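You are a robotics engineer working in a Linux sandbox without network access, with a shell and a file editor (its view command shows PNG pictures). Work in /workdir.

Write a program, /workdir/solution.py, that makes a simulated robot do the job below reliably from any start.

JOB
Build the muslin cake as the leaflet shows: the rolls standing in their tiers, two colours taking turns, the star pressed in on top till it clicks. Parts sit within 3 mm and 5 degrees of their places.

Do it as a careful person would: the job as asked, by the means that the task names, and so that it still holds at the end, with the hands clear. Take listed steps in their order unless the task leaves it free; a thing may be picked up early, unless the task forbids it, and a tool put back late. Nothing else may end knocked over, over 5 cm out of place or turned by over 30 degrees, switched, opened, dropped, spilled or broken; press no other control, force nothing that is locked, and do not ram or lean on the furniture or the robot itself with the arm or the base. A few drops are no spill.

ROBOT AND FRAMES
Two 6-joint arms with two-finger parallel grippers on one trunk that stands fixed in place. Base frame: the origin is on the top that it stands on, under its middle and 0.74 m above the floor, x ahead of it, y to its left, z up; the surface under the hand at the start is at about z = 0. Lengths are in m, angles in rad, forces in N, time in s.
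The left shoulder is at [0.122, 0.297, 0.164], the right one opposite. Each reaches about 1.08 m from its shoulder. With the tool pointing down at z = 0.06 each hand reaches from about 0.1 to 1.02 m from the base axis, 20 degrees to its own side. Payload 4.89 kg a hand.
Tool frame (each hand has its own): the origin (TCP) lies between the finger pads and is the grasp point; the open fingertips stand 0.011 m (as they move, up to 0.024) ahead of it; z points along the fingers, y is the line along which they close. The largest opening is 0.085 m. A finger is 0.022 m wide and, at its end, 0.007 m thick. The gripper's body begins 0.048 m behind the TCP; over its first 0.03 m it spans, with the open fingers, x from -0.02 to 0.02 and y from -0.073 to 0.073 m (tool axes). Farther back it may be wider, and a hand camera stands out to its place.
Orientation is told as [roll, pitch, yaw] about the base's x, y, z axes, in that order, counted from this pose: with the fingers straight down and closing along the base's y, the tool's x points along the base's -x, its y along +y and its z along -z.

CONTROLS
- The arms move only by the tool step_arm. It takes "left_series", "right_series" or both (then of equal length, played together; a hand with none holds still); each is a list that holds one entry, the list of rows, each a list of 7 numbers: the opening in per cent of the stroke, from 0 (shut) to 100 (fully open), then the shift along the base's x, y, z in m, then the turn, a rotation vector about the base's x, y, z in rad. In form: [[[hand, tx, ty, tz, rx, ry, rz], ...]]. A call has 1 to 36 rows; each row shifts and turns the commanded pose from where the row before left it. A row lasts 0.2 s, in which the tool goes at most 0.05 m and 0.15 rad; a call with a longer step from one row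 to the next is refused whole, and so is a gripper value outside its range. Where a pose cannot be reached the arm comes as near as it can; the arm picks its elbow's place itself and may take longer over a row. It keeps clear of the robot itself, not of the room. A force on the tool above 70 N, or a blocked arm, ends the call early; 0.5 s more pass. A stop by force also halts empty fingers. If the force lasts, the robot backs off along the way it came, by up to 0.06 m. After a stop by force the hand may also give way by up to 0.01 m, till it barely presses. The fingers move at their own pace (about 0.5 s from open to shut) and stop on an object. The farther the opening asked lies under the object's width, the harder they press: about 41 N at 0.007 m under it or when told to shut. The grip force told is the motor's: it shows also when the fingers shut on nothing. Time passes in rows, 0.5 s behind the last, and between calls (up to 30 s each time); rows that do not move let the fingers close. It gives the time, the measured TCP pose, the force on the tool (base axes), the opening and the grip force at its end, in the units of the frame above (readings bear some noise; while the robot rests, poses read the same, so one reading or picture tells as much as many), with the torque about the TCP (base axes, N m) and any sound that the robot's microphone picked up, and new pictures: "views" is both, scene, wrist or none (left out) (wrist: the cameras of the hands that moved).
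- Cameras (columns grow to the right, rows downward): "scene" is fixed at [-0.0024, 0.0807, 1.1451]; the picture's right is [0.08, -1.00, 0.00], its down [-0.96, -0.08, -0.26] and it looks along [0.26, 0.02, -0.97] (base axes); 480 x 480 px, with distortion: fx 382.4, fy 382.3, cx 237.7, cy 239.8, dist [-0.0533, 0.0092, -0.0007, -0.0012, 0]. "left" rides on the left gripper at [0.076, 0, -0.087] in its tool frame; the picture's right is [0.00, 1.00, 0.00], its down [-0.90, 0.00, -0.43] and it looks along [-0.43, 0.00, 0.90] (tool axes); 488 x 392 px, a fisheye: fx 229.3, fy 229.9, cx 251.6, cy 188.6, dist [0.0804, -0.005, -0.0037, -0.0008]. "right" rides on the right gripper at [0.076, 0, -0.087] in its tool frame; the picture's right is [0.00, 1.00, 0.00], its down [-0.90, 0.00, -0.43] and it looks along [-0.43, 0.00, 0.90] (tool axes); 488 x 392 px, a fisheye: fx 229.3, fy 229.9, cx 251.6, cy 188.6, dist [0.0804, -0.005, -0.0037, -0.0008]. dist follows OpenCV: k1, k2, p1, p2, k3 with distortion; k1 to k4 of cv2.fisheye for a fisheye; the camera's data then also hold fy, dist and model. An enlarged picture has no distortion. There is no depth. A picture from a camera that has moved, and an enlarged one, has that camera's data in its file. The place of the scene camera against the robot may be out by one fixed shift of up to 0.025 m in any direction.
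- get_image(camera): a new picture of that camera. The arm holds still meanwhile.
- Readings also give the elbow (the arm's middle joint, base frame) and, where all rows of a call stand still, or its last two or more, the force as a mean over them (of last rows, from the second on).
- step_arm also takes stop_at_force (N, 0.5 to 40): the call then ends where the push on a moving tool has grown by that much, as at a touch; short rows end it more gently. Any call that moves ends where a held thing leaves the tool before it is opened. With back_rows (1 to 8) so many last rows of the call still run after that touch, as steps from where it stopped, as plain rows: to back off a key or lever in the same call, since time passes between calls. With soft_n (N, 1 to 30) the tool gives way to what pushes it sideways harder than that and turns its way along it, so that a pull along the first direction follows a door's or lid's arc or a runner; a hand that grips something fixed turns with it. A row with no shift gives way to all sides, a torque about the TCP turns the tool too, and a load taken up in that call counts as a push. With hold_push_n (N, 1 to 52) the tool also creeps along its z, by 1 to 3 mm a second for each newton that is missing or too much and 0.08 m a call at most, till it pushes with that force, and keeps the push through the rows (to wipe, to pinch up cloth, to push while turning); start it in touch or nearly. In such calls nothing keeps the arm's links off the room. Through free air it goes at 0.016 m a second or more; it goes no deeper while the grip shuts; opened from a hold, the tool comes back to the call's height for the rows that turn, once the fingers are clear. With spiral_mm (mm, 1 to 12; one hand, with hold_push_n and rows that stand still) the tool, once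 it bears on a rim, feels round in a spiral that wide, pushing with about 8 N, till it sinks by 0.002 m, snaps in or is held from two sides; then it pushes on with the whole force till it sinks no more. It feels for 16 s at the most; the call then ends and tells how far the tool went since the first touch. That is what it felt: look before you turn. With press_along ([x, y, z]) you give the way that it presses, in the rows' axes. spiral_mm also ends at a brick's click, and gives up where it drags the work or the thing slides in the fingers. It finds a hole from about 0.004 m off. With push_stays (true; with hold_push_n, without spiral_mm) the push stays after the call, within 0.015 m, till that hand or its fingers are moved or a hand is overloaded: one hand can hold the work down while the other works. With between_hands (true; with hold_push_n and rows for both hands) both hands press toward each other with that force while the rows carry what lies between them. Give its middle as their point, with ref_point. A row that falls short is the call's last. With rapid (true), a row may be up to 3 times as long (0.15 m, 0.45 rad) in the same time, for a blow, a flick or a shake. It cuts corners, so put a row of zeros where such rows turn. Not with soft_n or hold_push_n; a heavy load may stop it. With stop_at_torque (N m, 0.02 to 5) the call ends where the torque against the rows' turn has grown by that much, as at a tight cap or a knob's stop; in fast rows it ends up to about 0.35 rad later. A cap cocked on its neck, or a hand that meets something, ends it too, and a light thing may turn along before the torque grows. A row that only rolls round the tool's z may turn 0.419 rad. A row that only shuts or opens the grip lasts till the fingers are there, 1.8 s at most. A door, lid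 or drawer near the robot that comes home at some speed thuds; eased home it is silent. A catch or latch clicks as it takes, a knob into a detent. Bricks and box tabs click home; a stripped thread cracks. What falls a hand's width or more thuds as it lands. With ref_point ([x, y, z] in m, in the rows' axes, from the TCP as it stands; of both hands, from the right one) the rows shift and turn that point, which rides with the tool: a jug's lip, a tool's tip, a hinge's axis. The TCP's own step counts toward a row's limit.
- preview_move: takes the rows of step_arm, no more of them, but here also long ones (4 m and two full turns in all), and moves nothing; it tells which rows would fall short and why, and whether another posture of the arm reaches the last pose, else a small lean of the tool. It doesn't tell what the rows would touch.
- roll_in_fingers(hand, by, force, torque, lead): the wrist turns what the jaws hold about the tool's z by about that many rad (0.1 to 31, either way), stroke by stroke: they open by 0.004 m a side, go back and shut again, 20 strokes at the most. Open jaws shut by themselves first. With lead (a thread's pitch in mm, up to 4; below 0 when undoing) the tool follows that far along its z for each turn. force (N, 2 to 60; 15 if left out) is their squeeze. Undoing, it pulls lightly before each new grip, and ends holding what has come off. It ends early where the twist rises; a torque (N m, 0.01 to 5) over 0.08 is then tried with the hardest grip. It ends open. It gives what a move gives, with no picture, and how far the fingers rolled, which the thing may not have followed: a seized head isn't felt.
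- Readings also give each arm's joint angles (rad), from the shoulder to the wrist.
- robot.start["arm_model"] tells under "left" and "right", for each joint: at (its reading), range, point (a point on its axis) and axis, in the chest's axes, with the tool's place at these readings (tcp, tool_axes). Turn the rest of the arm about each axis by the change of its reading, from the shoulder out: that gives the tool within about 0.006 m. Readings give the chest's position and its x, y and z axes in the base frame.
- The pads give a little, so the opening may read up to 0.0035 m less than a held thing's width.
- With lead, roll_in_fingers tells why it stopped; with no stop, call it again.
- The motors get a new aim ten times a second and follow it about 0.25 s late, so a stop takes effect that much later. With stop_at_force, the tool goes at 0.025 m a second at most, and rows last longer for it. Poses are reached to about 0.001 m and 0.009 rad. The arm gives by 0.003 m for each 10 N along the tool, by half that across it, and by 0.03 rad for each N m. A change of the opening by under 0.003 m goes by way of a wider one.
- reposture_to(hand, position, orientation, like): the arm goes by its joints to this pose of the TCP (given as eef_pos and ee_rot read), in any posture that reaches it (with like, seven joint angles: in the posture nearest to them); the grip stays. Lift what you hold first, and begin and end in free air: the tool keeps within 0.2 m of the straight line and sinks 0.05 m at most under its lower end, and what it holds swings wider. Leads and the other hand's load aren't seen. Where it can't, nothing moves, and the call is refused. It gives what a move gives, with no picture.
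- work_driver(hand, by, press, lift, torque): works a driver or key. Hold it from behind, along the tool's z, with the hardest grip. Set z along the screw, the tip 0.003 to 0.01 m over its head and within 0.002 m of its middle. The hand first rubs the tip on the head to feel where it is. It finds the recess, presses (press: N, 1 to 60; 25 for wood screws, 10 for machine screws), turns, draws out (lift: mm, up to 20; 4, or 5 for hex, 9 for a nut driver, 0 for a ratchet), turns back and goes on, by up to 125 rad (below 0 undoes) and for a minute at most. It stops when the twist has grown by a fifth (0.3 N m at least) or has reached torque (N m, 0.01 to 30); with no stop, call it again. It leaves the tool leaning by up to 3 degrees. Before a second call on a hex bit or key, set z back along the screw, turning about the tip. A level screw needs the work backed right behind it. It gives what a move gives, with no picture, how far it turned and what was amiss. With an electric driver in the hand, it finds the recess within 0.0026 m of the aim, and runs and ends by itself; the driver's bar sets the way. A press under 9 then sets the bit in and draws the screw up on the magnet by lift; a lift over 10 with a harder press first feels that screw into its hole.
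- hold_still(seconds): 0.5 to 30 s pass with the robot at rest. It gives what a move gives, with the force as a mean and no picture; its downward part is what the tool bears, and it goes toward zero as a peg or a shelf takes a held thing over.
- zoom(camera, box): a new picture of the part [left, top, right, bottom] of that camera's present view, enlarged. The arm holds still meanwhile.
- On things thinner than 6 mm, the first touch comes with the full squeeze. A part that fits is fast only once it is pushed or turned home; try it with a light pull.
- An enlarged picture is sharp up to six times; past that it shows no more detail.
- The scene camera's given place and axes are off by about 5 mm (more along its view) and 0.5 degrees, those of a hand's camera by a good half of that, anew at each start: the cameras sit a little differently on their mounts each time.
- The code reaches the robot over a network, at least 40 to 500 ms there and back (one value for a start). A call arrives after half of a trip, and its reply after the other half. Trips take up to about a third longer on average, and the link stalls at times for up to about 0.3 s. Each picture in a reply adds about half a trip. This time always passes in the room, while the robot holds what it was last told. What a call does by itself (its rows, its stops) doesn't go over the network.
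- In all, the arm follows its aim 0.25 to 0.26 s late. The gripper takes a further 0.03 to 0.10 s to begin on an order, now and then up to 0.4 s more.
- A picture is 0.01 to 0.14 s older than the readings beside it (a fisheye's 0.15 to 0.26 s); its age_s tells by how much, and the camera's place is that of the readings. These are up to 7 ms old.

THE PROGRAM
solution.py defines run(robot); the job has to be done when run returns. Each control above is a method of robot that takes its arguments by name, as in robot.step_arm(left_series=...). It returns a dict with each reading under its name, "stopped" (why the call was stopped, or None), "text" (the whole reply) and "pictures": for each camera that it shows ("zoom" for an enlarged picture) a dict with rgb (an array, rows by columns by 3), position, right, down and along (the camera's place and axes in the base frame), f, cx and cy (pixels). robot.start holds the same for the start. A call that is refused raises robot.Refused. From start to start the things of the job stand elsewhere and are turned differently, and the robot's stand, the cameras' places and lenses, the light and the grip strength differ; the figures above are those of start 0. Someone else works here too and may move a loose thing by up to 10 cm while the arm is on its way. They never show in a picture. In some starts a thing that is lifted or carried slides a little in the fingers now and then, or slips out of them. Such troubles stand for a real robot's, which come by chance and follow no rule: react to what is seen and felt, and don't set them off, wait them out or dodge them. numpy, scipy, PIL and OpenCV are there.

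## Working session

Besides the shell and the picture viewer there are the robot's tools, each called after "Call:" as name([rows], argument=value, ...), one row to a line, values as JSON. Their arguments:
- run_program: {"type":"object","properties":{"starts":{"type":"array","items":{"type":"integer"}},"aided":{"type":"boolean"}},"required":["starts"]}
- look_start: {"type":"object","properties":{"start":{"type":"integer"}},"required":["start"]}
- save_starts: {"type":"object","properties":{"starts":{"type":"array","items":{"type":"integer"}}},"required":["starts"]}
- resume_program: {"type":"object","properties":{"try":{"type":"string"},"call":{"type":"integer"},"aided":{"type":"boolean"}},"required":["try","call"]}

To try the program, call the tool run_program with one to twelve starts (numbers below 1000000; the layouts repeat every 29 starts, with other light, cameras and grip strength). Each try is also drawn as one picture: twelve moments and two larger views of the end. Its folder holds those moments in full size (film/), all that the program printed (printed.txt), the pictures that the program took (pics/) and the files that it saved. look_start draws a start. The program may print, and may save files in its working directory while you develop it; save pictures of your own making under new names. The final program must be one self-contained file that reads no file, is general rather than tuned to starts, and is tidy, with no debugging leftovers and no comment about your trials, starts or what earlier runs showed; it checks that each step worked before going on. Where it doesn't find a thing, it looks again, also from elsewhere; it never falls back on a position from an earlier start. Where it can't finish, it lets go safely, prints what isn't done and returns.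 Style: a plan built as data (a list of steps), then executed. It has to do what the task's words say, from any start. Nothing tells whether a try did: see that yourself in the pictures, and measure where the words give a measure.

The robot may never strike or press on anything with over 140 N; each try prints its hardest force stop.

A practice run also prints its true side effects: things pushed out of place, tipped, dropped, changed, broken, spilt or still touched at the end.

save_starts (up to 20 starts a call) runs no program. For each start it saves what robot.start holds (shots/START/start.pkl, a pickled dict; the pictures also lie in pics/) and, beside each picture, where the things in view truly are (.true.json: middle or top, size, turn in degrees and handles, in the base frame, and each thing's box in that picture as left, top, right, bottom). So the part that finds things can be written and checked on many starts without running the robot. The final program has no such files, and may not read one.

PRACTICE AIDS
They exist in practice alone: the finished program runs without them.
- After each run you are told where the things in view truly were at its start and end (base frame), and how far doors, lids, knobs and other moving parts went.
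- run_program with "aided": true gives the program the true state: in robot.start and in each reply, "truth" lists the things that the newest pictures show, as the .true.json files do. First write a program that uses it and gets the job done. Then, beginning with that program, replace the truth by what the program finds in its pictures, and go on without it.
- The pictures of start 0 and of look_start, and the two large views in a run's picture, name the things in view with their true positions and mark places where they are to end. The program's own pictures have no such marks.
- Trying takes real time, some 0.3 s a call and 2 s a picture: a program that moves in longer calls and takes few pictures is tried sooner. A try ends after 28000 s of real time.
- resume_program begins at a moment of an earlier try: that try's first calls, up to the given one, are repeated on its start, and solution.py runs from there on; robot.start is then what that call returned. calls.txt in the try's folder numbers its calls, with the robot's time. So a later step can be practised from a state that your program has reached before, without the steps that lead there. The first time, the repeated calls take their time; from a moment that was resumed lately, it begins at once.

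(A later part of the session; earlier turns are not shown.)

```bash
cd /workdir && cat src/40_fit.py src/50_arm.py
```

```text
# --------------------------------------------------- measuring in close views

PITCH, GROOVE = 0.0041, 0.0011
GOOD_SPIRAL = 0.5


def find_spiral(view, shape, near, axis=UP, reach=0.01):
    """The middle of a roll's wound end, in the plane through near, and how clearly it shows."""
    step = 0.0005
    size, spare = int((shape.radius - 0.003) / step), int(reach / step)
    u, v = across(axis)
    a, b = np.mgrid[-size - spare:size + spare + 1, -size - spare:size + spare + 1] * step
    grid = near + a[..., None] * u + b[..., None] * v
    image = view.sample(view.light, grid)
    image = np.clip(image - blur(image, 0.4 * PITCH / step), -0.4, 0.4) * view.sees(grid)
    a, b = np.mgrid[-size:size + 1, -size:size + 1] * step
    r = np.hypot(a, b)
    weight = ((r > 0.002) & (r < size * step)) / np.maximum(r, 0.005)
    weight /= weight.sum()

    def swept(values, kernel):
        return cv2.matchTemplate(values.astype(np.float32), kernel.astype(np.float32), cv2.TM_CCORR)

    phases = [2 * np.pi * r / PITCH + hand * np.arctan2(b, a) for hand in (1, -1)]
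    wave = np.max([np.hypot(swept(image, weight * np.cos(phase)), swept(image, weight * np.sin(phase)))
                   for phase in phases], axis=0)
    score = wave / np.sqrt(swept(image ** 2, weight) / 2 + 1e-5)
    i, j = 1 + np.array(np.unravel_index(score[1:-1, 1:-1].argmax(), np.subtract(score.shape, 2)))
    fine = [np.clip((c - a) / (4 * b - 2 * a - 2 * c + 1e-9), -1, 1)
            for a, b, c in (score[i - 1:i + 2, j], score[i, j - 1:j + 2])]
    return near + step * ((i - spare + fine[0]) * u + (j - spare + fine[1]) * v), score[i, j]


def fit_roll(view, roll, reach):
    """The roll whose top shows near that of the one given, with the same axis; or None."""
    near = roll.along(roll.shape.height - GROOVE)
    found, score = find_spiral(view, roll.shape, near, roll.axis, reach)
    if score < GOOD_SPIRAL or view.colour_at(circle(found, 0.6 * roll.shape.radius, roll.axis)) != roll.colour:
        return None
    return replace(roll, foot=roll.foot + found - near, score=score)


def fit_shifted_roll(view, roll, shifts):
    """The roll that shows where the one given would after sliding along its axis by about one of these shifts."""
    fits = [fit_roll(view, roll.moved(shift * roll.axis), 0.005) for shift in shifts]
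    found = max(filter(None, fits), key=lambda fit: fit.score, default=None)
    if found:
        ray = found.top - view.centre
        slant = ray / (ray @ roll.axis) - roll.axis
        shift = (found.top - roll.top) @ roll.axis - (found.top - roll.top) @ slant / (slant @ slant)
        return fit_roll(view, roll.moved(np.sign(shift) * max(abs(shift) - 0.0008, 0) * roll.axis), 0.005)
    return None


def fit_lying_roll(view, roll):
    """A roll that lies near the one given with an end towards the camera; or None."""
    shape, towards = roll.shape, bearing(view.centre - roll.middle)
    middle = roll.middle * [1, 1, 0] + shape.radius * UP

    def end_at(angle, near, reach):
        point, score = find_spiral(view, shape, near, heading(angle), reach)
        ray = point - view.centre
        return score, angle, view.centre + ray * (shape.radius - view.centre[2]) / ray[2]

    def best(tries):
        return max(tries, key=lambda found: found[0])

    score, angle, end = best(end_at(angle, middle + (shape.height / 2 + depth) * heading(angle), 0.03)
                             for angle in towards + np.linspace(-0.8, 0.8, 9) for depth in (-0.018, 0, 0.018))
    for spread in (0.3, 0.1):
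        score, angle, end = best([end_at(angle + change, end, 0.003) for change in np.linspace(-spread, spread, 9)])
    if score < GOOD_SPIRAL - 0.1 or view.colour_at(circle(end, 0.6 * shape.radius, heading(angle))) != roll.colour:
        return None
    return replace(roll, foot=end - shape.height * heading(angle), axis=heading(angle), score=score)


def tray_outline(tray):
    """Points on the edges of a tray's rim and post, their outward directions, and which edge each lies on."""
    shape, outward = tray.shape, circle(np.zeros(3), 1.0, tray.axis)
    rings = [(shape.rim_out, shape.rim_top), (shape.rim_in, shape.rim_top), (shape.post, shape.post_top)]
    points = np.vstack([tray.along(height) + radius * outward for radius, height in rings])
    return points, np.tile(outward, (3, 1)), np.repeat(np.arange(3), len(outward))


def edge_contrast(view, points, outward, edge, width):
    """How strongly each point lies on its edge: the rim is paler, the post warmer than what borders it."""
    def fall(image):
        return view.sample(image, points - width * outward) - view.sample(image, points + width * outward)

    return np.where(edge == 2, fall(view.warmth), np.where(edge == 0, 1, -1) * fall(view.light))


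def tray_edges(view, tray, reach):
    """Where the edges show within reach of the tray's outline: the outline's indices and the points."""
    points, outward, edge = tray_outline(tray)
    steps = np.linspace(-reach, reach, 41)[:, None, None]
    contrast = blur(edge_contrast(view, points + steps * outward, outward, edge, 0.0005), 0.7)
    best = contrast.argmax(0)
    good = (contrast.max(0) > 0.04) & (best > 0) & (best < len(steps) - 1) & view.sees(points)
    return np.flatnonzero(good), (points + steps[best, 0] * outward)[good]


def edge_misses(view, tray, indices, pixels):
    """How far, in pixels, the tray's outline passes from the edges found."""
    points, outward, _ = tray_outline(tray)
    here = view.pixels(points[indices])
    tangent = view.pixels((points + 1e-4 * np.cross(tray.axis, outward))[indices]) - here
    miss = pixels - here
    return (miss[:, 0] * tangent[:, 1] - miss[:, 1] * tangent[:, 0]) / np.linalg.norm(tangent, axis=1)


def fit_tray(view, tray, reach, freedoms=2, post=0.4):
    """The tray that shows near the one given, with that share of its post's edge; or None.
    A third freedom is its height, two more are its tilt."""
    u, v = across(tray.axis)
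    points, outward, edge = (values[::2] for values in tray_outline(tray))
    shifts = np.array([a * u + b * v for a, b in itertools.product(np.arange(-reach, reach + 1e-4, 0.0012), repeat=2)])
    moved = points + shifts[:, None]
    contrast = np.clip(edge_contrast(view, moved, outward, edge, 0.0014), -0.2, 0.2) * view.sees(moved)
    tray = replace(tray, foot=tray.foot + shifts[contrast.sum(1).argmax()])

    def changed(by):
        rise, *tilt = np.pad(by, (0, 5 - freedoms))[2:]
        axis = turn(tilt[0] * u + tilt[1] * v) @ tray.axis
        return replace(tray, foot=tray.foot + by[0] * u + by[1] * v + rise * tray.axis, axis=axis)

    scale = view.metres_per_pixel(tray.top)
    for window in (0.003, 0.002, 0.0012):
        indices, found = tray_edges(view, tray, window)
        if len(indices) < 30:
            return None
        pixels = view.pixels(found)
        fit = least_squares(lambda by: edge_misses(view, changed(by), indices, pixels), np.zeros(freedoms),
                            loss="cauchy", f_scale=0.2 * window / scale, x_scale=1e-3)
        tray = changed(fit.x)
    points, _, edge = tray_outline(tray)
    close = np.bincount(edge[indices[abs(fit.fun) * scale < 0.0008]], minlength=3)
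    seen = np.bincount(edge[view.sees(points)], minlength=3)
    score = close.sum() / seen.sum()
    return replace(tray, score=score) if score > 0.45 and close[2] >= post * seen[2] else None


def fit_mount(views, tray):
    """How a camera sits on its hand, from views of one tray; and the median miss in pixels."""
    sights = []
    for view in views:
        found = fit_tray(view, tray, 0.018, freedoms=5)
        if found:
            indices, points = tray_edges(view, found, 0.001)
            sights.append((view.picture, indices, view.pixels(points)))
    if len(sights) < 3:
        return np.zeros(6), np.inf

    def misses(values):
        moved = replace(tray, foot=tray.foot + [*values[6:], 0])
        return np.concatenate([edge_misses(View(picture, values[:6]), moved, indices, pixels)
                               for picture, indices, pixels in sights] + [100 * values[:6]])

    values = least_squares(misses, np.zeros(8), x_scale=1e-3).x
    fit = least_squares(misses, values, loss="cauchy", f_scale=0.5, x_scale=1e-3)
    return fit.x[:6], np.median(abs(fit.fun))


def star_faces(star):
    """The corners of the two faces of the star's plate."""
    angle, side = np.arange(10)[:, None] * np.pi / 5, heading(star.yaw)
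    corners = star.along(STAR.middle) + np.tile([[STAR.radius], [STAR.notch]], (5, 1)) * (
        np.cos(angle) * star.axis + np.sin(angle) * side)
    half = STAR.thickness / 2 * np.cross(star.axis, side)
    return corners + half, corners - half


def star_mask(view, star):
    front, back = ((view.pixels(face) * 16).round().astype(np.int32) for face in star_faces(star))
    mask = np.zeros(view.rgb.shape[:2], np.uint8)
    for polygon in [front, back] + [np.array([front[i], front[i - 1], back[i - 1], back[i]]) for i in range(10)]:
        cv2.fillPoly(mask, [polygon], 1, shift=4)
    return mask.astype(bool)


def fit_star(views, star):
    """The star that shows near the one given, with the same tilt; or None. Its height takes two views."""
    golds = [view.likeness("gold") for view in views]
    gains = [np.where(view.depth > np.linalg.norm(star.top - view.centre), 2 * gold - 1, 0)
             for view, gold in zip(views, golds)]

    def changed(by):
        axis = turn(by[0] / 25 * UP) @ star.axis
        middle = star.along(STAR.middle) + np.pad(by, (0, 4 - len(by)))[1:] / 1000
        return replace(star, foot=middle - STAR.middle * axis, axis=axis, yaw=star.yaw + by[0] / 25)

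    def misfit(by):
        return -sum(gain[star_mask(view, changed(by))].sum() for view, gain in zip(views, gains))

    turns = np.arange(-4, 4) * (9.8 if star.upright else 3.9)
    guesses = itertools.product(turns, *[range(-12, 13, 6)] * 2, *[(0, 15)] * (len(views) > 1))
    by = min(map(np.array, guesses), key=misfit)
    for size in (4.0, 2.0, 0.7):
        simplex = by + size * np.eye(len(by) + 1, len(by), -1)
        by = minimize(misfit, by, method="Nelder-Mead", options=dict(initial_simplex=simplex, xatol=0.03, fatol=3)).x
    star, scores = changed(by), []
    for view, gold in zip(views, golds):
        mask = star_mask(view, star)
        border = cv2.dilate(mask.astype(np.uint8), np.ones((19, 19))).astype(bool) & ~mask
        scores.append(gold[mask].mean() - gold[border].mean() if mask.any() else 0.0)
    return replace(star, score=np.mean(scores)) if np.mean(scores) > 0.65 else None


def fit_lying_star(views, star):
    """The star that lies near the one given, its stem pointing whichever way; or None."""
    def stem(angle):
        laid = star.laid(angle)
        points = np.array([laid.along(height) for height in np.linspace(0.003, 0.03, 10)])
        return sum(view.sample(view.likeness("wood"), points).sum() for view in views)

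    star = fit_star(views, star.laid(0.0))
    return star and fit_star(views, star.laid(max(bearing(star.axis) + np.arange(5) * 0.4 * np.pi, key=stem)))


# ------------------------------------------------------------------- moving

ROW_SHIFT, ROW_TURN, MOST_ROWS = 0.04, 0.14, 36
TUCKED = 0.3
TOUCH = 3.0


def eased(rows):
    """Shares of a way, row by row, with a gentle start and end."""
    if rows <= 1:
        return np.ones(1)
    steps = np.r_[0.4, np.ones(int(np.ceil(max(rows - 1.4, 0)))), 0.7, 0.3]
    return np.cumsum(steps) / steps.sum()


def straight(a, b, pace=ROW_SHIFT):
    """Poses row by row from a to b."""
    swing, tip = wrap(b.yaw - a.yaw), b.lean - a.lean
    rows = max(np.linalg.norm(b.p - a.p) / pace, np.hypot(swing, tip) / ROW_TURN)
    return [Pose(a.p + s * (b.p - a.p), a.yaw + s * swing, a.lean + s * tip) for s in eased(rows)]


class Arm(Kinematics):
    """Moves one arm and reads its sensors."""

    def __init__(self, robot, name):
        super().__init__(robot.start, name)
        self.robot, self.name = robot, name
        self.lens = robot.start["pictures"][name]
        self.mount, self.tint = np.zeros(6), np.ones(3)
        self.opening = STROKE
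        self.load, self.heard = None, ""
        self.read(robot.start)
        self.aim_p, self.aim_axes = self.p, self.axes

    def read(self, reply):
        self.reply = reply
        self.p = np.array(reply[self.name + "_eef_pos"])
        self.axes = Rotation.from_euler("xyz", reply[self.name + "_ee_rot"]).as_matrix() @ FINGERS_DOWN
        self.width = reply[self.name + "_width"]
        self.force = np.array(reply[self.name + "_force"])
        self.heard += str(reply.get("heard", ""))

    @property
    def held(self):
        """The part in the hand, as it stands in the room."""
        return self.load.held_in(self.p, self.axes)

    @property
    def pose(self):
        across, closing, along = self.aim_axes.T
        return Pose(self.aim_p, np.arctan2(-closing[0], closing[1]), np.arctan2(across[2], -along[2]))

    def is_at(self, pose):
        return np.linalg.norm(self.p - pose.p) < 0.004 and np.linalg.norm(turn_between(self.axes, pose.axes)) < 0.03

    def rows(self, poses):
        p, axes, rows = self.aim_p, self.aim_axes, []
        for pose in poses:
            row = [100 * self.opening / STROKE, *(pose.p - p), *turn_between(axes, pose.axes)]
            rows.append([float(value) for value in row])
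            p, axes = pose.p, pose.axes
        return {self.name + "_series": [rows]}

    def follow(self, poses, **options):
        """Goes through the poses; tells whether it came to the last one."""
        for first in range(0, len(poses), MOST_ROWS):
            part = poses[first:first + MOST_ROWS]
            self.read(self.robot.step_arm(**self.rows(part), **options))
            self.aim_p, self.aim_axes = part[-1].p, part[-1].axes
            astray = (self.reply["stopped"] or np.linalg.norm(self.p - self.aim_p) > 0.0035
                      or np.linalg.norm(turn_between(self.axes, self.aim_axes)) > 0.03)
            if astray:
                self.aim_p, self.aim_axes = self.p, self.axes
            if self.load and self.width < self.opening + 0.002:
                lost, self.load = self.held, None
                raise Setback(f"the {lost} slipped out of the fingers", lost.foot)
            if astray:
                return False
        return True

    def go(self, pose, pace=ROW_SHIFT, **options):
        """Moves straight to a pose; tells whether it came there."""
        for _ in range(3):
            if self.follow(straight(self.pose, pose, pace), **options):
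                return True
            if self.reply["stopped"]:
                break
        return False

    def feel(self, pose):
        """Moves straight to a pose, unless it touches something on the way."""
        return self.go(pose, 0.005, stop_at_force=TOUCH)

    def slide(self, by, force):
        """Moves by so much, giving way to what guides the tool aside, unless it lands on something."""
        self.follow(straight(self.pose, self.pose.shifted(by), 0.003), stop_at_force=force, soft_n=1.5)
        self.aim_p, self.aim_axes = self.p, self.axes

    def settle(self, pose, point, tolerance):
        """Corrects the aim till a point of the tool is over where this pose puts it."""
        for share in (0.9, 0.7, 0.5, 0.5):
            miss = (pose.p + pose.axes @ point - self.p - self.axes @ point) * [1, 1, 0]
            if np.linalg.norm(miss) < tolerance:
                break
            self.follow([self.pose.shifted(share * miss)])

    def set_opening(self, opening):
        self.opening = round(float(np.clip(opening, 0, STROKE)), 4)
        self.follow([self.pose])

    def allowed(self, poses):
        """Asks the robot whether it would follow this way."""
        picks = np.unique(np.linspace(0, len(poses) - 1, MOST_ROWS).round().astype(int))
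        try:
            reply = self.robot.preview_move(**self.rows([poses[i] for i in picks]))
        except self.robot.Refused:
            return True
        return "short" not in reply["text"]

    def swing(self, a, b):
        """Poses row by row from a to b: a straight line, but round the arm's own foot."""
        ends = []
        for pose in (a, b):
            facing = self.facing_in(pose)
            angle = facing + wrap(bearing(pose.p - self.base) - facing)
            ends.append([angle, apart(pose.p, self.base), pose.p[2],
                         facing + wrap(pose.yaw - facing) - angle, pose.lean])
        s = np.linspace(0, 1, 60)
        angle, radius, z, yaw, lean = np.linspace(*ends, len(s)).T
        arc = np.clip(abs(angle[-1] - angle[0]), 1e-4, 2.5)
        chord = np.sin(arc) / (np.sin((1 - s) * arc) / radius[0] + np.sin(s * arc) / radius[-1])
        radius = np.maximum(chord, np.minimum(radius, TUCKED))
        way = np.c_[self.base[0] + radius * np.cos(angle), self.base[1] + radius * np.sin(angle), z,
                    yaw + angle, lean]
        step = np.diff(way, axis=0)
        time = np.r_[0, np.cumsum(1e-6 + np.maximum(np.linalg.norm(step[:, :3], axis=1) / ROW_SHIFT,
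                                                    np.linalg.norm(step[:, 3:], axis=1) / ROW_TURN))]
        rows = np.column_stack([np.interp(eased(time[-1]) * time[-1], time, column) for column in way.T])
        return [Pose(row[:3], row[3], row[4]) for row in rows]

    def camera(self):
        """The view that the camera would have now, without taking a picture."""
        along, right = self.axes @ turn([0, -CAMERA_DIP, 0])[:, 2], self.axes[:, 1]
        return dict(self.lens, position=self.p + self.axes @ CAMERA, right=right, along=along,
                    down=np.cross(along, right))

    def picture(self, points=None):
        """A new picture: the whole view, or an enlarged one that takes in these points."""
        if points is None:
            return self.robot.get_image(camera=self.name)["pictures"][self.name]
        uv = View(self.camera(), self.mount).pixels(points).reshape(-1, 2)
        size = np.array(self.lens["rgb"].shape[1::-1])
        half = int(np.clip(np.ptp(uv, axis=0).max() / 2, 41, size.min() / 2 - 1))
        u, v = np.clip((uv.min(0) + uv.max(0)) / 2, half, size - half).astype(int).tolist()
        return self.robot.zoom(camera=self.name, box=[u - half, v - half, u + half, v + half])["pictures"]["zoom"]

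    def station(self, outward, reach, z, roll=0.0, lean=0.0):
        """A pose told from the arm's own foot, alike for both arms in the mirror."""
        facing = -self.side * outward
        return Pose(self.ahead(facing, reach, z), facing - self.side * roll, lean)

    def body(self, pose):
        """All of the arm's balls."""
        return np.vstack([self.column, carried(hand_balls(self.opening), pose), *(self.links(pose) or ())])
```

```bash
cd /workdir && cat src/60_room.py src/70_lookout.py
```

```text
# ------------------------------------------------------------------ the room

PARKINGS = [(1.6, 0.42, 0.42), (2.5, 0.28, 0.5), (0.8, 0.26, 0.52), (0.0, 0.24, 0.55)]
# By how much the berths may shrink, step by step, for a way that must be gone.
GIVES = (0.0, 0.006, 0.012)


class Clearance:
    """Tells how much room one arm has to spare in a pose, with the other standing as given."""

    def __init__(self, room, arm, parking=None, without=None, give=0.0, grown=False):
        other = room.other(arm)
        self.room, self.arm, self.give = room, arm, give
        self.other = other.body(parking or other.pose)
        pillars = [pillar for thing in room.loose + room.cake if thing is not without for pillar in thing.pillars()]
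        self.pillars = np.vstack([np.reshape(pillars, (-1, 4)), room.clutter])
        self.span = room.grown_span(arm) if grown else room.span(arm)

    def room_gap(self, body):
        x, y, z, radius = body.T
        low, high = body.min(0) - 0.16, body.max(0) + 0.16
        near = self.pillars[((self.pillars[:, :2] > low[:2]) & (self.pillars[:, :2] < high[:2])).all(1)
                            & (self.pillars[:, 3] > low[2])]
        gaps = [(self.room.wall - x - radius).min(), pillar_gap(body, near) if len(near) else 1.0]
        for edge, middle, _ in self.room.leaflets:
            face = z * np.cos(LEAFLET_SLOPE) - (x - edge) * np.sin(LEAFLET_SLOPE)
            sides = abs(y - middle) - LEAFLET_WIDTH / 2 - 0.005
            gaps.append((np.max([face, sides, z - LEAFLET_LENGTH * np.sin(LEAFLET_SLOPE)], 0) - radius).min() - 0.006)
        return min(gaps)

    def __call__(self, pose, opening=STROKE, berth=WIDE_BERTH, load=None):
        """The least of all gaps, less what each should be; load is given as balls in the tool frame."""
        links = self.arm.links(pose)
        if links is None or not self.span[0] <= self.arm.facing_in(pose) <= self.span[1]:
            return -1.0
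        hand = carried(hand_balls(opening), pose)
        lowest = (hand[:, 2] - hand[:, 3]).min()
        if load is not None:
            hand = np.vstack([hand, carried(load, pose)])
        moving = np.vstack([hand, links[1]])
        gaps = (self.room_gap(np.vstack(links)[3:]) - LINK_BERTH, ball_gap(moving, MAST) - 0.005,
                ball_gap(hand, links[0]) - 0.022, ball_gap(hand, self.arm.column) - 0.015,
                ball_gap(moving, self.other[:4]) - 0.02,
                ball_gap(np.vstack([moving, links[0]]), self.other[4:]) - 0.045)
        return min(lowest - 0.002, self.room_gap(hand) - berth, min(gaps) + self.give)


class Room:
    """What is known to stand where, and the ways of the arms through it."""

    def __init__(self, robot):
        self.arms = [Arm(robot, "left"), Arm(robot, "right")]
        self.loose, self.cake, self.leaflets = [], [], []
        self.clutter = np.zeros((0, 4))
        self.wall = max(0.66, *(arm.p[0] + 0.07 for arm in self.arms))

    def other(self, arm):
        return self.arms[arm is self.arms[0]]

    def span(self, arm):
        """The bearings between which an arm can turn without its shoulder meeting a tall part."""
        pillars = [pillar for thing in self.loose + self.cake for pillar in thing.pillars()]
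        return arm.swivel(arm.facing_in(arm.pose), [pillar for pillar in pillars if pillar[3] > UNDER_SHOULDER])

    def grown_span(self, arm):
        """The bearings that will be left to an arm that works at the finished cake."""
        if not self.cake:
            return self.span(arm)
        middle = self.cake[0].foot
        ends = arm.swivel(wrap(arm.facing(middle)), [[*middle[:2], BOARD.rim_in, 1.0]])
        return np.clip(ends, *self.span(arm))

    def view(self, arm, picture, without=None):
        robot = np.vstack([MAST] + [each.body(each.pose) for each in self.arms])
        parts = self.cake + [each.held for each in self.arms if each.load and each.load is not without]
        return View(picture, arm.mount, arm.tint, robot, [part for part in parts if part is not without])

    def look(self, arm):
        return self.view(arm, arm.picture())

    def zoom(self, arm, centre, radius, without=None):
        """An enlarged view of a ball of the room; the part to be measured is not taken to hide anything."""
        outline = circle(centre, radius, View(arm.camera()).axes[:, 2], 12)
        return self.view(arm, arm.picture(outline), without)

    def ways(self, arm, goal, start=None, load=None, without=None, give=0.0):
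        """Free ways to a pose, the plainest first: up, across and down, if need be with a detour."""
        clearance, start, load = Clearance(self, arm, None, without, give), start or arm.pose, load or arm.load
        load = load.balls() if load else None

        def free(poses, berth, least=0.0):
            halves = [Pose((a.p + b.p) / 2, a.yaw + wrap(b.yaw - a.yaw) / 2, (a.lean + b.lean) / 2)
                      for a, b in zip(poses, poses[1:])]
            return all(clearance(pose, arm.opening, berth, load) >= least for pose in poses + halves)

        least = min(0.0, *(clearance(pose, arm.opening, NARROW_BERTH, load) - 0.002 for pose in (start, goal)))
        for stops in self.routes(arm, start, goal) if clearance(goal, arm.opening, NARROW_BERTH) > -0.02 else ():
            up, down = straight(start, stops[0]), straight(stops[-1], goal)
            if free(up, NARROW_BERTH, least) and free(down, NARROW_BERTH, least):
                over = [pose for a, b in zip(stops, stops[1:]) for pose in arm.swing(a, b)]
                if free(over, WIDE_BERTH - give, max(least, -0.01)):
                    yield (up if abs(stops[0].p[2] - start.p[2]) > 1e-3 else []) + over + (
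                        down if abs(stops[-1].p[2] - goal.p[2]) > 1e-3 else [])

    @staticmethod
    def routes(arm, start, goal):
        """The corners of ways to try: level ones, then ones by way of points spread over the arm's range."""
        high = max(start.p[2], goal.p[2])
        for z in np.arange(high, max(high + 0.01, 0.46), 0.03):
            yield [start.at_height(z), goal.at_height(z)]
        first, last = (-arm.side * arm.facing_in(pose) for pose in (start, goal))
        for share, reach, z, rise, fall in Halton(5, scramble=False).random(60)[1:]:
            via = arm.station(first + share * (last - first), 0.26 + 0.3 * reach, 0.24 + 0.24 * z)
            yield [start.at_height(start.p[2] + rise * (via.p[2] - start.p[2])), via,
                   goal.at_height(goal.p[2] + fall * (via.p[2] - goal.p[2]))]

    def try_travel(self, arm, goal, gives=GIVES[:1]):
        """Moves an arm to a pose by a free way; tells whether it came there."""
        for _ in range(3):
            if arm.is_at(goal):
                break
            ways = (way for give in gives for way in itertools.islice(self.ways(arm, goal, give=give), 8))
            way = next(filter(arm.allowed, ways), None)
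            if way is None:
                break
            if not arm.follow(way) and arm.reply["stopped"]:
                raise Setback(f"the {arm.name} arm was stopped: {arm.reply['stopped']}", arm.p)
        return arm.is_at(goal)

    def travel(self, arm, goal):
        if not self.try_travel(arm, goal, GIVES):
            raise Setback(f"the {arm.name} arm has no free way")

    def parkings(self, arm):
        """Where an arm may wait, the best place first."""
        low, high = sorted(-arm.side * np.array(self.span(arm)))
        first, last = sorted(-arm.side * np.array(self.grown_span(arm)))
        return [arm.station(np.clip(np.clip(outward, first + 0.05, last - 0.05), low + 0.05, high - 0.05), reach, z)
                for outward, reach, z in PARKINGS]

    def park(self, arm):
        return any(self.try_travel(arm, parking, GIVES) for parking in self.parkings(arm))

    def make_way(self, arm, parking):
        """Parks the other arm as given, if need be after this one; tells whether that could be done."""
        other = self.other(arm)
        return self.try_travel(other, parking) or (self.park(arm) and self.try_travel(other, parking, GIVES))

    def free_spots(self, arm, thing):
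        """Places where an arm could set a part down, those with much room near the cake first."""
        clearance = Clearance(self, arm, without=thing)
        middle, ys = self.cake[0].foot, [part.foot[1] for part in self.loose + self.cake]
        keep_off = [(middle, BOARD.radius + 0.07), (thing.middle, 0.08), (MAST[0], 0.17)]
        keep_off += [(each.base, 0.245 + thing.shape.radius) for each in self.arms]
        spots = []
        for spot in itertools.product(np.arange(0.14, 0.52, 0.02), np.arange(min(*ys, -0.3), max(*ys, 0.3), 0.02), [0]):
            if (all(apart(spot, place) > distance for place, distance in keep_off) and apart(spot, arm.base) < 0.85
                    and clearance.span[0] < arm.facing(spot) < clearance.span[1]):
                gap = clearance.room_gap(np.array([[*spot[:2], 0.01, thing.shape.radius]]))
                cost = apart(spot, middle) + 0.3 * apart(spot, thing.middle) - 5 * min(gap, 0.06)
                spots += [(cost, spot)] * bool(gap > 0.025)
        return [np.array(spot) for _, spot in sorted(spots)]


# ------------------------------------------------------------- looking round

# Outward angle, reach, roll and lean of the poses from which each arm surveys the table.
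SURVEY = [(-1.2, 0.5, 0, -0.3), (-1.0, 0.3, 0, -0.3), (-0.4, 0.4, -1.5, -0.3), (-0.2, 0.4, -1.5, 0.7),
          (0.4, 0.33, 0, 0.35), (0.4, 0.4, 1.5, -0.3), (1.0, 0.5, 1.5, -0.3), (1.2, 0.5, 0, 0.7),
          (1.2, 0.5, -1.5, -0.3), (1.8, 0.3, -1.5, -0.3), (1.8, 0.3, -1.5, 0.35)]
# Reach, height, roll and lean of the poses from which it looks at both arms' feet without turning its shoulder.
FOOT_SURVEY = [(0.32, 0.35, -2.1, 0.0), (0.4, 0.27, -2.8, 0.0), (0.32, 0.35, 0.0, 0.0), (0.32, 0.35, 0.0, 0.7)]
SURVEY_HEIGHT = 0.33
TABLE = np.array([[-0.12, -1.15], [0.76, 1.15]])
SURE = {Roll: 0.55, Tray: 0.75, Star: 9.0}

Vantage = namedtuple("Vantage", "pose sight")


class Lookout:
    """Finds the parts and keeps the room's list of them true."""

    def __init__(self, room):
        self.room = room
        self.arm = room.arms[0]
        self.first_views, self.refuted, self.sweeps = {}, [], 0

    def vantages(self, point, distance, leans=(-0.25, 0.1, 0.45, 0.8)):
        """The arm and parking that can best look at a point, and the poses to look from."""
        room, choices = self.room, []
        ahead = CAMERA + distance * turn([0, 0.2 - CAMERA_DIP, 0])[:, 2]
        poses = [pose_with(ahead, point, yaw, lean) for yaw in np.arange(12) * np.pi / 6 for lean in leans]
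        for arm in room.arms:
            parking = room.parkings(room.other(arm))[0]
            clearance = Clearance(room, arm, parking)
            found = [Vantage(pose, (point - pose.p - pose.axes @ CAMERA) / distance)
                     for pose in poses if clearance(pose, berth=0.04) > 0.005]
            choices.append((len(found) * (2 if arm is self.arm else 1), arm, parking, found))
        return sorted(choices, key=lambda choice: -choice[0])

    def tour(self, arm, parking, vantages, count, first=-UP):
        """Visits a few vantages that differ most, beginning with the one that looks most nearly along first."""
        def marks(vantage):
            return np.r_[vantage.sight, 0.25 * heading(vantage.pose.yaw)]

        def merit(vantage):
            effort = 0.03 * abs(wrap(vantage.pose.yaw - arm.pose.yaw))
            if not visited:
                return vantage.sight @ first - effort
            return min(np.linalg.norm(marks(vantage) - marks(other)) for other in visited) - effort

        visited, left = [], list(vantages)
        if not left or not self.room.make_way(arm, parking):
            return
        self.arm = arm
        while left and len(visited) < count:
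            vantage = left.pop(np.argmax([merit(each) for each in left]))
            if self.room.try_travel(arm, vantage.pose):
                visited.append(vantage)
                yield arm

    def visit(self, point, distance, count, first=-UP, **choice):
        for farther in (1.0, 1.35, 1.8):
            _, arm, parking, vantages = self.vantages(point, farther * distance, **choice)[0]
            if len(vantages) >= 2 * count:
                break
        return self.tour(arm, parking, vantages, count, first)

    def overlay(self, views, low, high):
        """A scan of each arm's views, with all that is known by now about its camera."""
        return Scan([View(view.picture, arm.mount, arm.tint, view.robot, view.parts)
                     for arm in views for view in views[arm]], low, high)

    def check_feet(self):
        """Looks round the arms' feet before they first turn: a shoulder would hit a tall part there."""
        room = self.room
        outward = {arm: -arm.side * arm.facing_in(arm.pose) for arm in room.arms}
        self.first_views = {arm: [] for arm in room.arms}
        for station, arm in itertools.product(FOOT_SURVEY, room.arms):
            room.try_travel(arm, arm.station(outward[arm], *station))
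            self.first_views[arm].append(room.look(arm))
        for arm in room.arms:
            arm.tint = table_tint(self.first_views[arm])
        for arm in room.arms:
            claims = self.claims(self.overlay(self.first_views, arm.base - 0.3, arm.base + 0.3))
            room.loose += self.likeliest([claim for claim in claims
                                          if claim.score > 0.25 and apart(claim.middle, arm.base) < 0.25])

    def sweep(self):
        """Pictures of the whole table, for each arm's camera; each time from other places."""
        room, views = self.room, {}
        change, self.sweeps = (0.0, 1.0, -0.8)[self.sweeps % 3], self.sweeps + 1
        for arm in room.arms:
            room.park(arm)
        for arm in room.arms:
            views[arm] = self.first_views.pop(arm, [])
            for outward, reach, roll, lean in SURVEY[::-1]:
                pose = arm.station(outward + 0.2 * change, reach + 0.04 * change,
                                   SURVEY_HEIGHT + 0.04 * (len(room.cake) > 13), roll, lean)
                if room.try_travel(arm, pose):
                    views[arm].append(room.look(arm))
            room.park(arm)
            arm.tint = table_tint(views[arm])
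        return views

    def survey(self):
        """Looks over the whole table; the first time, it also finds how the cameras sit."""
        room, views = self.room, self.sweep()
        if not room.leaflets or not all(arm.mount.any() for arm in room.arms):
            scan = self.overlay(views, *TABLE)
            room.leaflets = scan.leaflets()
            room.wall = max([edge + 0.19 for edge, _, _ in room.leaflets] or [room.wall])
            room.loose = self.likeliest(self.claims(scan))
            self.calibrate()
        self.take_stock(self.overlay(views, *TABLE))

    def calibrate(self):
        trays = [thing for thing in self.room.loose if isinstance(thing.shape, Tray)]
        for arm in self.room.arms:
            choices = [(min(len(vantages), 30) * tray.score, tray, parking, vantages) for tray in trays
                       for _, each, parking, vantages in self.vantages(tray.along(0.04), 0.25) if each is arm]
            for _, tray, parking, vantages in sorted(choices, key=lambda choice: -choice[0]):
                if arm.mount.any():
                    break
                views = [self.room.zoom(arm, tray.along(tray.shape.rim_top), tray.shape.rim_out + 0.025)
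                         for _ in self.tour(arm, parking, vantages, 5)]
                mount, miss = fit_mount(views, tray)
                if miss < 0.8:
                    arm.mount = mount

    def claims(self, scan):
        """What looks like a part and is neither robot, leaflet nor cake."""
        room = self.room

        def possible(claim):
            x, y, _ = claim.middle
            return (all(apart(claim.middle, arm.base) > 0.08 for arm in room.arms) and np.hypot(x, y) > 0.055
                    and all(x < edge or abs(y - middle) > LEAFLET_WIDTH / 2 for edge, middle, _ in room.leaflets)
                    and x < room.wall - 0.03 and not any(claim.overlaps(part) for part in room.cake))

        return [claim for claim in scan.claims() if possible(claim)]

    def lacking(self, claim, known):
        """Whether a part of this kind is still unaccounted for, and the place is not taken."""
        count = next(count for *kind, count in KIT if tuple(kind) == claim.kind)
        held = [arm.load for arm in self.room.arms if arm.load]
        same = [thing for thing in known + held + self.room.cake if thing.kind == claim.kind]
        return len(same) < count and not any(claim.overlaps(thing) for thing in known)

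    def likeliest(self, claims, known=()):
        known = list(known)
        for claim in claims:
            if self.lacking(claim, known):
                known.append(claim)
        return known

    def take_stock(self, scan):
        """Replaces what was believed about the scanned area; whatever is doubtful gets a closer look."""
        room, claims = self.room, self.claims(scan)

        def matches(a, b):
            return a.kind == b.kind and a.upright == b.upright and apart(a.middle, b.middle) < 0.008

        def promise(claim):
            remote = min([apart(claim.middle, thing.middle) for thing in known + room.cake], default=0.0)
            return claim.score - 0.5 * max(remote - 0.2, 0) - 0.15 * any(matches(claim, old) for old in self.refuted)

        believed = [thing for thing in room.loose if thing.sure]
        known = [thing for thing in believed
                 if not scan.covers(thing.middle) or any(matches(claim, thing) for claim in claims)]
        known = self.likeliest([claim for claim in claims if claim.upright and claim.colour != "white"
                                and claim.score > SURE[type(claim.shape)]], known)
        claims = sorted(claims + [thing for thing in believed if thing not in known], key=promise, reverse=True)
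        room.loose = self.likeliest(claims, known)
        for check, patience in ((self.standing, 6), (self.lying, 3)):
            misses = Counter()
            for claim in claims:
                if misses[claim.kind] < patience and self.lacking(claim, known):
                    found = check(claim)
                    known = self.likeliest([found] if found else [], known)
                    if not found:
                        misses[claim.kind] += 1
                        self.refuted.append(claim)
        room.loose = [replace(thing, sure=True) for thing in known]
        inside = ((room.clutter[:, :2] > (scan.x.min(), scan.y.min()))
                  & (room.clutter[:, :2] < (scan.x.max(), scan.y.max()))).all(1)
        clutter = [cell for cell in scan.clutter()
                   if all(apart(cell, (x, y)) > radius + 0.02
                          for thing in known + room.cake for x, y, radius, _ in thing.pillars())]
        room.clutter = np.vstack([room.clutter[~inside], np.reshape(clutter, (-1, 4))])

    def standing(self, claim):
        """The part as a close look shows it, if it stands upright there."""
        thing = replace(claim, foot=claim.middle * [1, 1, 0], axis=UP)
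        if claim.shape is STAR:
            views = [self.room.zoom(arm, thing.along(STAR.middle), 0.05)
                     for arm in self.visit(thing.along(STAR.middle), 0.22, 2, heading(0) - UP, leans=(-0.25, 0.1))]
            return fit_star(views, thing) if len(views) == 2 else None
        for arm in self.visit(thing.top, 0.24, 1):
            view = self.room.zoom(arm, thing.top, thing.shape.radius + 0.035)
            return fit_roll(view, thing, 0.03) if isinstance(thing.shape, Roll) else fit_tray(view, thing, 0.02)
        return None

    def lying(self, claim):
        """The roll as a look at one of its ends shows it, if it lies there."""
        if not isinstance(claim.shape, Roll):
            return None
        middle = claim.middle * [1, 1, 0] + claim.shape.radius * UP
        axis = heading(0) if claim.upright else claim.axis
        for sight in (axis, -axis, np.cross(UP, axis)):
            for arm in self.visit(middle, 0.25, 1, sight - 0.5 * UP, leans=(-0.6, -0.4)):
                found = fit_lying_roll(self.room.zoom(arm, middle, 0.075), claim)
                if found:
                    return found
        return None

    def look_round(self, place):
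        """Takes stock of the table round a place."""
        point = place * [1, 1, 0]
        views = [self.room.look(arm) for arm in self.visit(point, 0.36, 4, leans=(-0.1, 0.2, 0.45))]
        if len(views) > 1:
            self.take_stock(Scan(views, point - 0.16, point + 0.16))
```

```bash
cd /workdir && sed -n 1,330p src/80_builder.py
```

```text
# -------------------------------------------------------------- the handwork

FINGER_ROOM, LET_GO, SQUEEZE = 0.014, 0.005, 0.008
HOVER = 0.03
OFF_CENTRE, LAST_GRIP = 0.004, 0.012
GOOD_SLACK = 0.012
RELAYS = 5
LEANS, LYING_LEANS = (0.0, 0.25, -0.25, 0.5, -0.5, 0.75, -0.7, 1.0), (1.0, 0.8, -0.55, -0.75)
IN_PLACE = 0.003
SLIDES = (0.0, -0.005, -0.01, -0.015)

# Shifts in mm, outward and along the ring, with which a roll is tried past the post and then past the rim.
PAST_POST = [(2.5, 0), (4, 1.5), (4, -1.5), (5.5, 0), (5.5, 3), (5.5, -3)]
PAST_RIM = [-0.6, -1.4, -0.6, -2.2, -3.0]

# How a part is to be held (its axis so far off the pads' middle, the fingertips so deep) and where it goes.
Seat = namedtuple("Seat", "foot yaw offset depth")
Move = namedtuple("Move", "merit arm parking grip seat")


def grip_width(shape):
    return {Roll: lambda: 2 * shape.radius, Tray: lambda: 2 * shape.post, Star: lambda: shape.thickness}[type(shape)]()


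def grip_top(shape):
    """Height of the upper end of what the fingers close on."""
    return shape.post_top if isinstance(shape, Tray) else shape.height


def hand_on(thing, yaw, lean, offset, depth):
    """The pose in which the hand holds a part."""
    pad = min(depth / 2, 0.011)
    pose = pose_with([offset, 0, fingertip(grip_width(thing.shape)) - pad],
                     thing.along(grip_top(thing.shape) - depth + pad), yaw, lean)
    hand = carried(hand_balls(grip_width(thing.shape)), pose)
    return pose.shifted(UP * max(0.0, 0.004 - (hand[:, 2] - hand[:, 3]).min()))


def search_pattern(step):
    """Shifts that cover the plane round a point, the smallest first."""
    shifts = [step * (a * heading(0) + b * heading(np.pi / 3)) for a in range(-3, 4) for b in range(-3, 4)]
    return sorted(shifts, key=np.linalg.norm)[:31]


def upright_pose(load, foot, yaw):
    """The pose in which the part in the hand stands upright with its foot there."""
    return pose_with(load.foot, foot, yaw, np.arctan2(load.axis[0], -load.axis[2]))


def resting_pose(load, spot, yaw):
    """The pose in which the part in the hand stands on a spot; or lies there, if the hand cannot lean so far."""
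    pose = upright_pose(load, spot, yaw)
    if abs(pose.lean) < 1.1:
        return pose
    return pose_with(load.middle, spot + load.shape.radius * UP, yaw, pose.lean - np.sign(pose.lean) * np.pi / 2)


class Builder:
    """Carries out the steps of the plan."""

    def __init__(self, robot, plan):
        self.robot, self.plan = robot, plan
        self.room = Room(robot)
        self.lookout = Lookout(self.room)
        self.phase, self.workers = 0.0, self.room.arms
        self.move, self.clicked = None, False

    @property
    def tray(self):
        return [part for part in self.room.cake if isinstance(part.shape, Tray)][-1]

    @property
    def holding(self):
        return [arm for arm in self.room.arms if arm.load]

    # ---- where things go

    def slot(self, tier, index):
        """The bearing of a place in a tier's ring, and the foot of a roll in it."""
        step = 2 * np.pi / tier.count
        snug = 0.0002 / tier.ring * ((tier.count - 2) / 2 - index) * (index < tier.count - 1)
        angle = self.phase + index * step + snug
        return angle, self.tray.along(tier.tray.floor) + tier.ring * heading(angle)

    def seats(self, step):
        """The ways to put a step's part in its place."""
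        shape, tray = step.shape, self.tray
        if isinstance(shape, Tray):
            return [Seat(tray.along(tray.shape.post_top), yaw, 0.0, shape.grip_depth) for yaw in np.arange(8) * np.pi / 4]
        if shape is STAR:
            return [Seat(tray.along(NARROW.post_top - STAR.peg), self.phase + side * np.pi / 2, 0.0, STAR.grip_depth)
                    for side in (1, -1)]
        angle, foot = self.slot(step.tier, step.index)
        if step.index == step.tier.count - 1:
            return [Seat(foot + (LAST_GRIP + 0.002) * UP, angle + turned, 0.0, LAST_GRIP) for turned in (0, np.pi)]
        return [Seat(foot, angle + np.radians(27) + turned, side * OFF_CENTRE, shape.grip_depth)
                for turned, side in ((0, 1), (np.pi, -1))]

    def goal(self, step):
        """The step's part as it is to stand in the cake."""
        foot = self.slot(step.tier, step.index)[1] if step.tier else self.seats(step)[0].foot
        return Thing(step.shape, step.colour, foot, UP, yaw=self.phase + np.pi / 2)

    def approach(self, load, seat):
        """The poses from which the hand looks at the cake and from which it lowers the part into its seat."""
        over = max(part.top[2] for part in self.room.cake)
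        final = upright_pose(load, seat.foot, seat.yaw)
        entry = final.shifted((over + 0.006 - seat.foot[2]) * UP)
        ahead = 0.012 if isinstance(load.shape, Roll) else -0.004
        camera = self.tray.foot - ahead * heading(seat.yaw)
        viewing = pose_with(CAMERA, camera, seat.yaw, final.lean).at_height(entry.p[2] + 0.03)
        return viewing, entry, final

    # ---- choosing how

    def seat_slack(self, clearance, thing, seat):
        """The room that an arm has for putting a part in its seat."""
        standing = replace(thing, foot=seat.foot, axis=UP)
        pose = hand_on(standing, seat.yaw, 0.0, seat.offset, seat.depth)
        viewing, entry, final = self.approach(standing.seen_from(pose.p, pose.axes), seat)
        opening = grip_width(thing.shape) + LET_GO
        return min(clearance(viewing, opening), clearance(entry, opening, NARROW_BERTH),
                   clearance(final, opening, -GOOD_SLACK))

    def room_for(self, arm, step, parkings=len(PARKINGS)):
        """The most room that an arm can have for putting a step's part in its place."""
        room, part = self.room, self.goal(step)
        clearances = [Clearance(room, arm, parking, grown=True) for parking in room.parkings(room.other(arm))[:parkings]]
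        return max(self.seat_slack(clearance, part, seat) for clearance in clearances for seat in self.seats(step))

    @staticmethod
    def grip_slack(clearance, thing, pose):
        opening = grip_width(thing.shape) + FINGER_ROOM
        slack = clearance(pose, opening, NARROW_BERTH)
        for back in (0.03, 0.065) * bool(slack > -0.005):
            slack = min(slack, clearance(pose.backed(back), opening, NARROW_BERTH))
        return slack

    def grips(self, thing, offset, depth, leans):
        """Poses in which a part could be taken."""
        if thing.shape is STAR and thing.upright:
            return [hand_on(thing, thing.yaw + turned, lean, offset, depth) for turned in (0, np.pi) for lean in leans]
        if thing.upright:
            return [hand_on(thing, yaw, lean, offset, depth) for yaw in np.arange(24) * np.pi / 12 for lean in leans]
        ends = [thing, replace(thing, foot=thing.top, axis=-thing.axis)]
        return [hand_on(end, bearing(end.axis) + np.pi * (lean < 0), lean, 0.0, each)
                for end in ends for lean in leans for each in (depth, 1.3 * depth)]

    def handy(self, thing):
        """Whether one of the working arms could easily take a part: a standing one straight from above,
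        a lying one so that it can stand it up."""
        room = self.room
        poses = self.grips(thing, 0.0, thing.shape.grip_depth, [0.0] if thing.upright else LYING_LEANS)
        for arm in self.workers:
            clearance = Clearance(room, arm, room.parkings(room.other(arm))[0], thing, grown=True)
            if any(self.grip_slack(clearance, thing, pose) > 0.004 and clearance(pose.shifted(0.2 * UP)) > 0
                   for pose in poses):
                return True
        return False

    def tops_cake(self, arm):
        """Whether an arm can work from all sides over the finished cake."""
        room, over = self.room, self.room.cake[0].foot + 0.3 * UP
        clearance = Clearance(room, arm, room.parkings(room.other(arm))[0], grown=True)
        return all(any(clearance(Pose(over, yaw + turned), 0.04) > 0 for turned in (0, np.pi)) for yaw in (0, 1, 2))

    def direct_moves(self, clearance, parking, thing, step):
        """Ways for an arm to take a part straight from above and put it into the cake."""
        arm, grips = clearance.arm, {}
        for seat in self.seats(step) if thing.upright else ():
            slack = self.seat_slack(clearance, thing, seat)
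            if slack < -GIVES[1]:
                continue
            if seat.offset not in grips:
                grips[seat.offset] = [(self.grip_slack(clearance, thing, pose), pose)
                                      for pose in self.grips(thing, seat.offset, seat.depth, [0.0])]
            for room_to_grip, pose in grips[seat.offset]:
                if room_to_grip > 0:
                    effort = (0.001 * abs(wrap(pose.yaw - seat.yaw)) + 0.0005 * abs(wrap(pose.yaw - arm.pose.yaw))
                              + 0.004 * (arm is not self.lookout.arm) + 0.001 * (seat.offset < 0)
                              + 0.008 * (arm.links(pose.shifted(0.2 * UP)) is None))
                    yield Move(min(slack, room_to_grip, GOOD_SLACK) - effort, arm, parking, pose, seat)

    def relay_moves(self, clearance, parking, thing, step):
        """Ways for an arm to take a part somehow, so as to stand it on a handier spot."""
        spots = self.room.free_spots(clearance.arm, thing)[:40:2]
        if not any(self.handy(replace(thing, foot=spot, axis=UP)) for spot in spots):
            return
        for pose in self.grips(thing, 0.0, thing.shape.grip_depth, LEANS if thing.upright else (*LYING_LEANS, 0.0)):
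            slack = self.grip_slack(clearance, thing, pose)
            lean = max(abs(pose.lean), abs(upright_pose(thing.seen_from(pose.p, pose.axes), thing.foot, 0.0).lean))
            if slack > -0.002:
                yield Move(min(slack, 0.02) - 0.012 * min(lean, np.pi - lean), clearance.arm, parking, pose, None)

    def moves(self, planner, things, step):
        """Parts with moves to make with them: a few good ones for each parking, the tight ones last."""
        room, tight = self.room, []
        for number, thing in itertools.product(range(len(PARKINGS)), things):
            moves = []
            for arm in room.arms:
                parking = room.parkings(room.other(arm))[number]
                found = planner(Clearance(room, arm, parking, thing), parking, thing, step)
                moves += sorted(found, key=lambda move: -move.merit)[:12:3]
            for move in sorted(moves, key=lambda move: -move.merit):
                if move.merit > 0.002:
                    yield thing, move
                else:
                    tight.append((thing, move))
        yield from sorted(tight, key=lambda pair: -pair[1].merit)[:12]

    def workable(self, thing, move):
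        """Parks the other arm for a move, and tells whether all the ways of that move are free."""
        room, arm = self.room, move.arm
        if not room.make_way(arm, move.parking):
            return False
        hover, load = self.hover(thing, move.grip), thing.seen_from(move.grip.p, move.grip.axes)
        if move.seat and not any(room.ways(arm, self.approach(load, move.seat)[0], hover, load, thing)):
            return False
        way = next(room.ways(arm, hover), None)
        return way is not None and arm.allowed(way[::2] + straight(hover, move.grip, 0.01))

    def choose(self, step):
        """A part and a move with it: into the cake, else to a better spot, else out of the way of the part needed."""
        room = self.room
        things = [thing for thing in room.loose if thing.kind == (step.shape, step.colour)]
        things.sort(key=lambda thing: apart(thing.foot, self.tray.foot))
        self.workers = [arm for arm in room.arms if self.room_for(arm, step) > -GIVES[1]]

        def distance(other):
            gaps = [apart(other.middle, thing.middle) - 0.13 for thing in things]
            gaps += [apart(other.middle, arm.base) - 0.27 for arm in room.arms if other.top[2] > UNDER_SHOULDER]
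            return min(gaps)

        others = sorted((other for other in room.loose if things and other not in things and distance(other) < 0),
                        key=distance)
        for planner, some in [(self.direct_moves, things), (self.relay_moves, things), (self.relay_moves, others)]:
            for thing, move in self.moves(planner, some, step):
                if self.workable(thing, move):
                    return thing, move
        raise Setback(f"no {step.colour} {step.shape.name} is in sight and reach")

    # ---- taking and setting down

    @staticmethod
    def hover(thing, grip):
        """The pose on the way to a grip in which the fingertips are a little short of the part."""
        shape, along = thing.shape, grip.axes[:, 2]
        nearest = min((end - grip.p) @ along for end in (thing.foot, thing.top))
        nearest -= shape.radius * np.linalg.norm(np.cross(thing.axis, along)) * isinstance(shape, Roll)
        return grip.backed(fingertip(0.01) - nearest + HOVER)

    def measure(self, arm, thing, reach):
        """The part as the hand's camera shows it from where it is."""
        shape = thing.shape
        if isinstance(shape, Tray):
            view = self.room.zoom(arm, thing.along(shape.rim_top), shape.rim_out + reach + 0.004, thing)
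            return fit_tray(view, thing, reach)
        if shape is STAR:
            found = fit_star([self.room.zoom(arm, thing.along(STAR.middle), 0.045, thing)], thing)
            return thing if found and apart(found.foot, thing.foot) < 0.004 else None
        if not thing.upright:
            return thing
        return fit_roll(self.room.zoom(arm, thing.top, shape.radius + reach + 0.002, thing), thing, reach)

    def take(self, thing, move):
        room, arm, shape = self.room, move.arm, thing.shape
        self.move, self.lookout.arm = move, arm
        arm.opening = round(grip_width(shape) + FINGER_ROOM, 4)
        room.travel(arm, self.hover(thing, move.grip))
        found = self.measure(arm, thing, 0.012)
        if not found:
            thing.sure = False
            raise Setback(f"the {thing} is not where it was", thing.middle)
        grip = move.grip.shifted(found.foot - thing.foot)
        thing.foot = found.foot
        near = self.hover(thing, grip).backed(0.004 - HOVER)
        arm.go(near, 0.02)
        arm.settle(near, np.zeros(3), 0.0008)
        if not arm.feel(arm.pose.shifted(grip.p - near.p)):
            raise Setback(f"the fingers did not get down to the {thing}", thing.middle)
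        arm.set_opening(grip_width(shape) - SQUEEZE)
        if abs(arm.width - grip_width(shape) + 0.001) > 0.003:
            raise Setback(f"the fingers did not close on the {thing}", thing.middle)
        room.loose.remove(thing)
        if not thing.upright and thing.axis @ arm.axes[:, 2] > 0:
            thing = replace(thing, foot=thing.top, axis=-thing.axis)
        load = thing.seen_from(arm.p, arm.axes)
        arm.load = replace(load, foot=load.foot * [1, 0, 1], axis=load.axis * [1, 0, 1] / np.hypot(*load.axis[::2]))
        if not arm.go(arm.pose.shifted(0.012 * UP), 0.01) or not arm.go(self.hover(thing, grip).shifted(0.012 * UP), 0.02):
            raise Setback(f"the {thing} could not be lifted")

    def release(self, arm):
        """Opens the fingers a little and draws them back. Gives the part as it was left."""
        thing, arm.load = arm.held, None
        arm.set_opening(grip_width(thing.shape) + LET_GO)
        clear = self.hover(thing, arm.pose)
        arm.feel(clear.backed(0.004 - HOVER))
        arm.go(clear, 0.02)
        return thing

    def set_down(self, arm):
        """Puts the part in the hand on a free spot, if possible one from which it is easy to take."""
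        room, clearance = self.room, Clearance(self.room, arm)
        opening = grip_width(arm.load.shape) + LET_GO
        spots, misses = room.free_spots(arm, arm.held), Counter()
        for choosy, spot in [(True, spot) for spot in spots[:40]] + [(False, spot) for spot in spots]:
            poses = [resting_pose(arm.load, spot, yaw) for yaw in arm.pose.yaw + np.arange(12) * np.pi / 6]
            poses = [pose for pose in poses if misses[choosy] < 12 and clearance(pose, opening, 0.008) > 0.001]
            for pose in sorted(poses, key=lambda pose: abs(wrap(pose.yaw - arm.pose.yaw)))[:4]:
                left = replace(arm.load.held_in(pose.p, pose.axes), yaw=pose.yaw)
                if clearance(self.hover(left, pose), opening) < 0.004 or (choosy and not self.handy(left)):
                    continue
                if room.try_travel(arm, pose.shifted(0.03 * UP), GIVES[:1] if choosy else GIVES):
                    arm.feel(pose.shifted(-0.02 * UP))
                    self.release(arm)
                    room.loose.append(left)
                    return
                misses[choosy] += 1
        raise Setback(f"there is no free spot for the {arm.load}")

    # ---- the cake

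    def shift_cake(self, found):
        shift = found.foot - self.tray.foot
        for part in self.room.cake:
            part.foot = part.foot + shift

    def sight_cake(self, arm):
```

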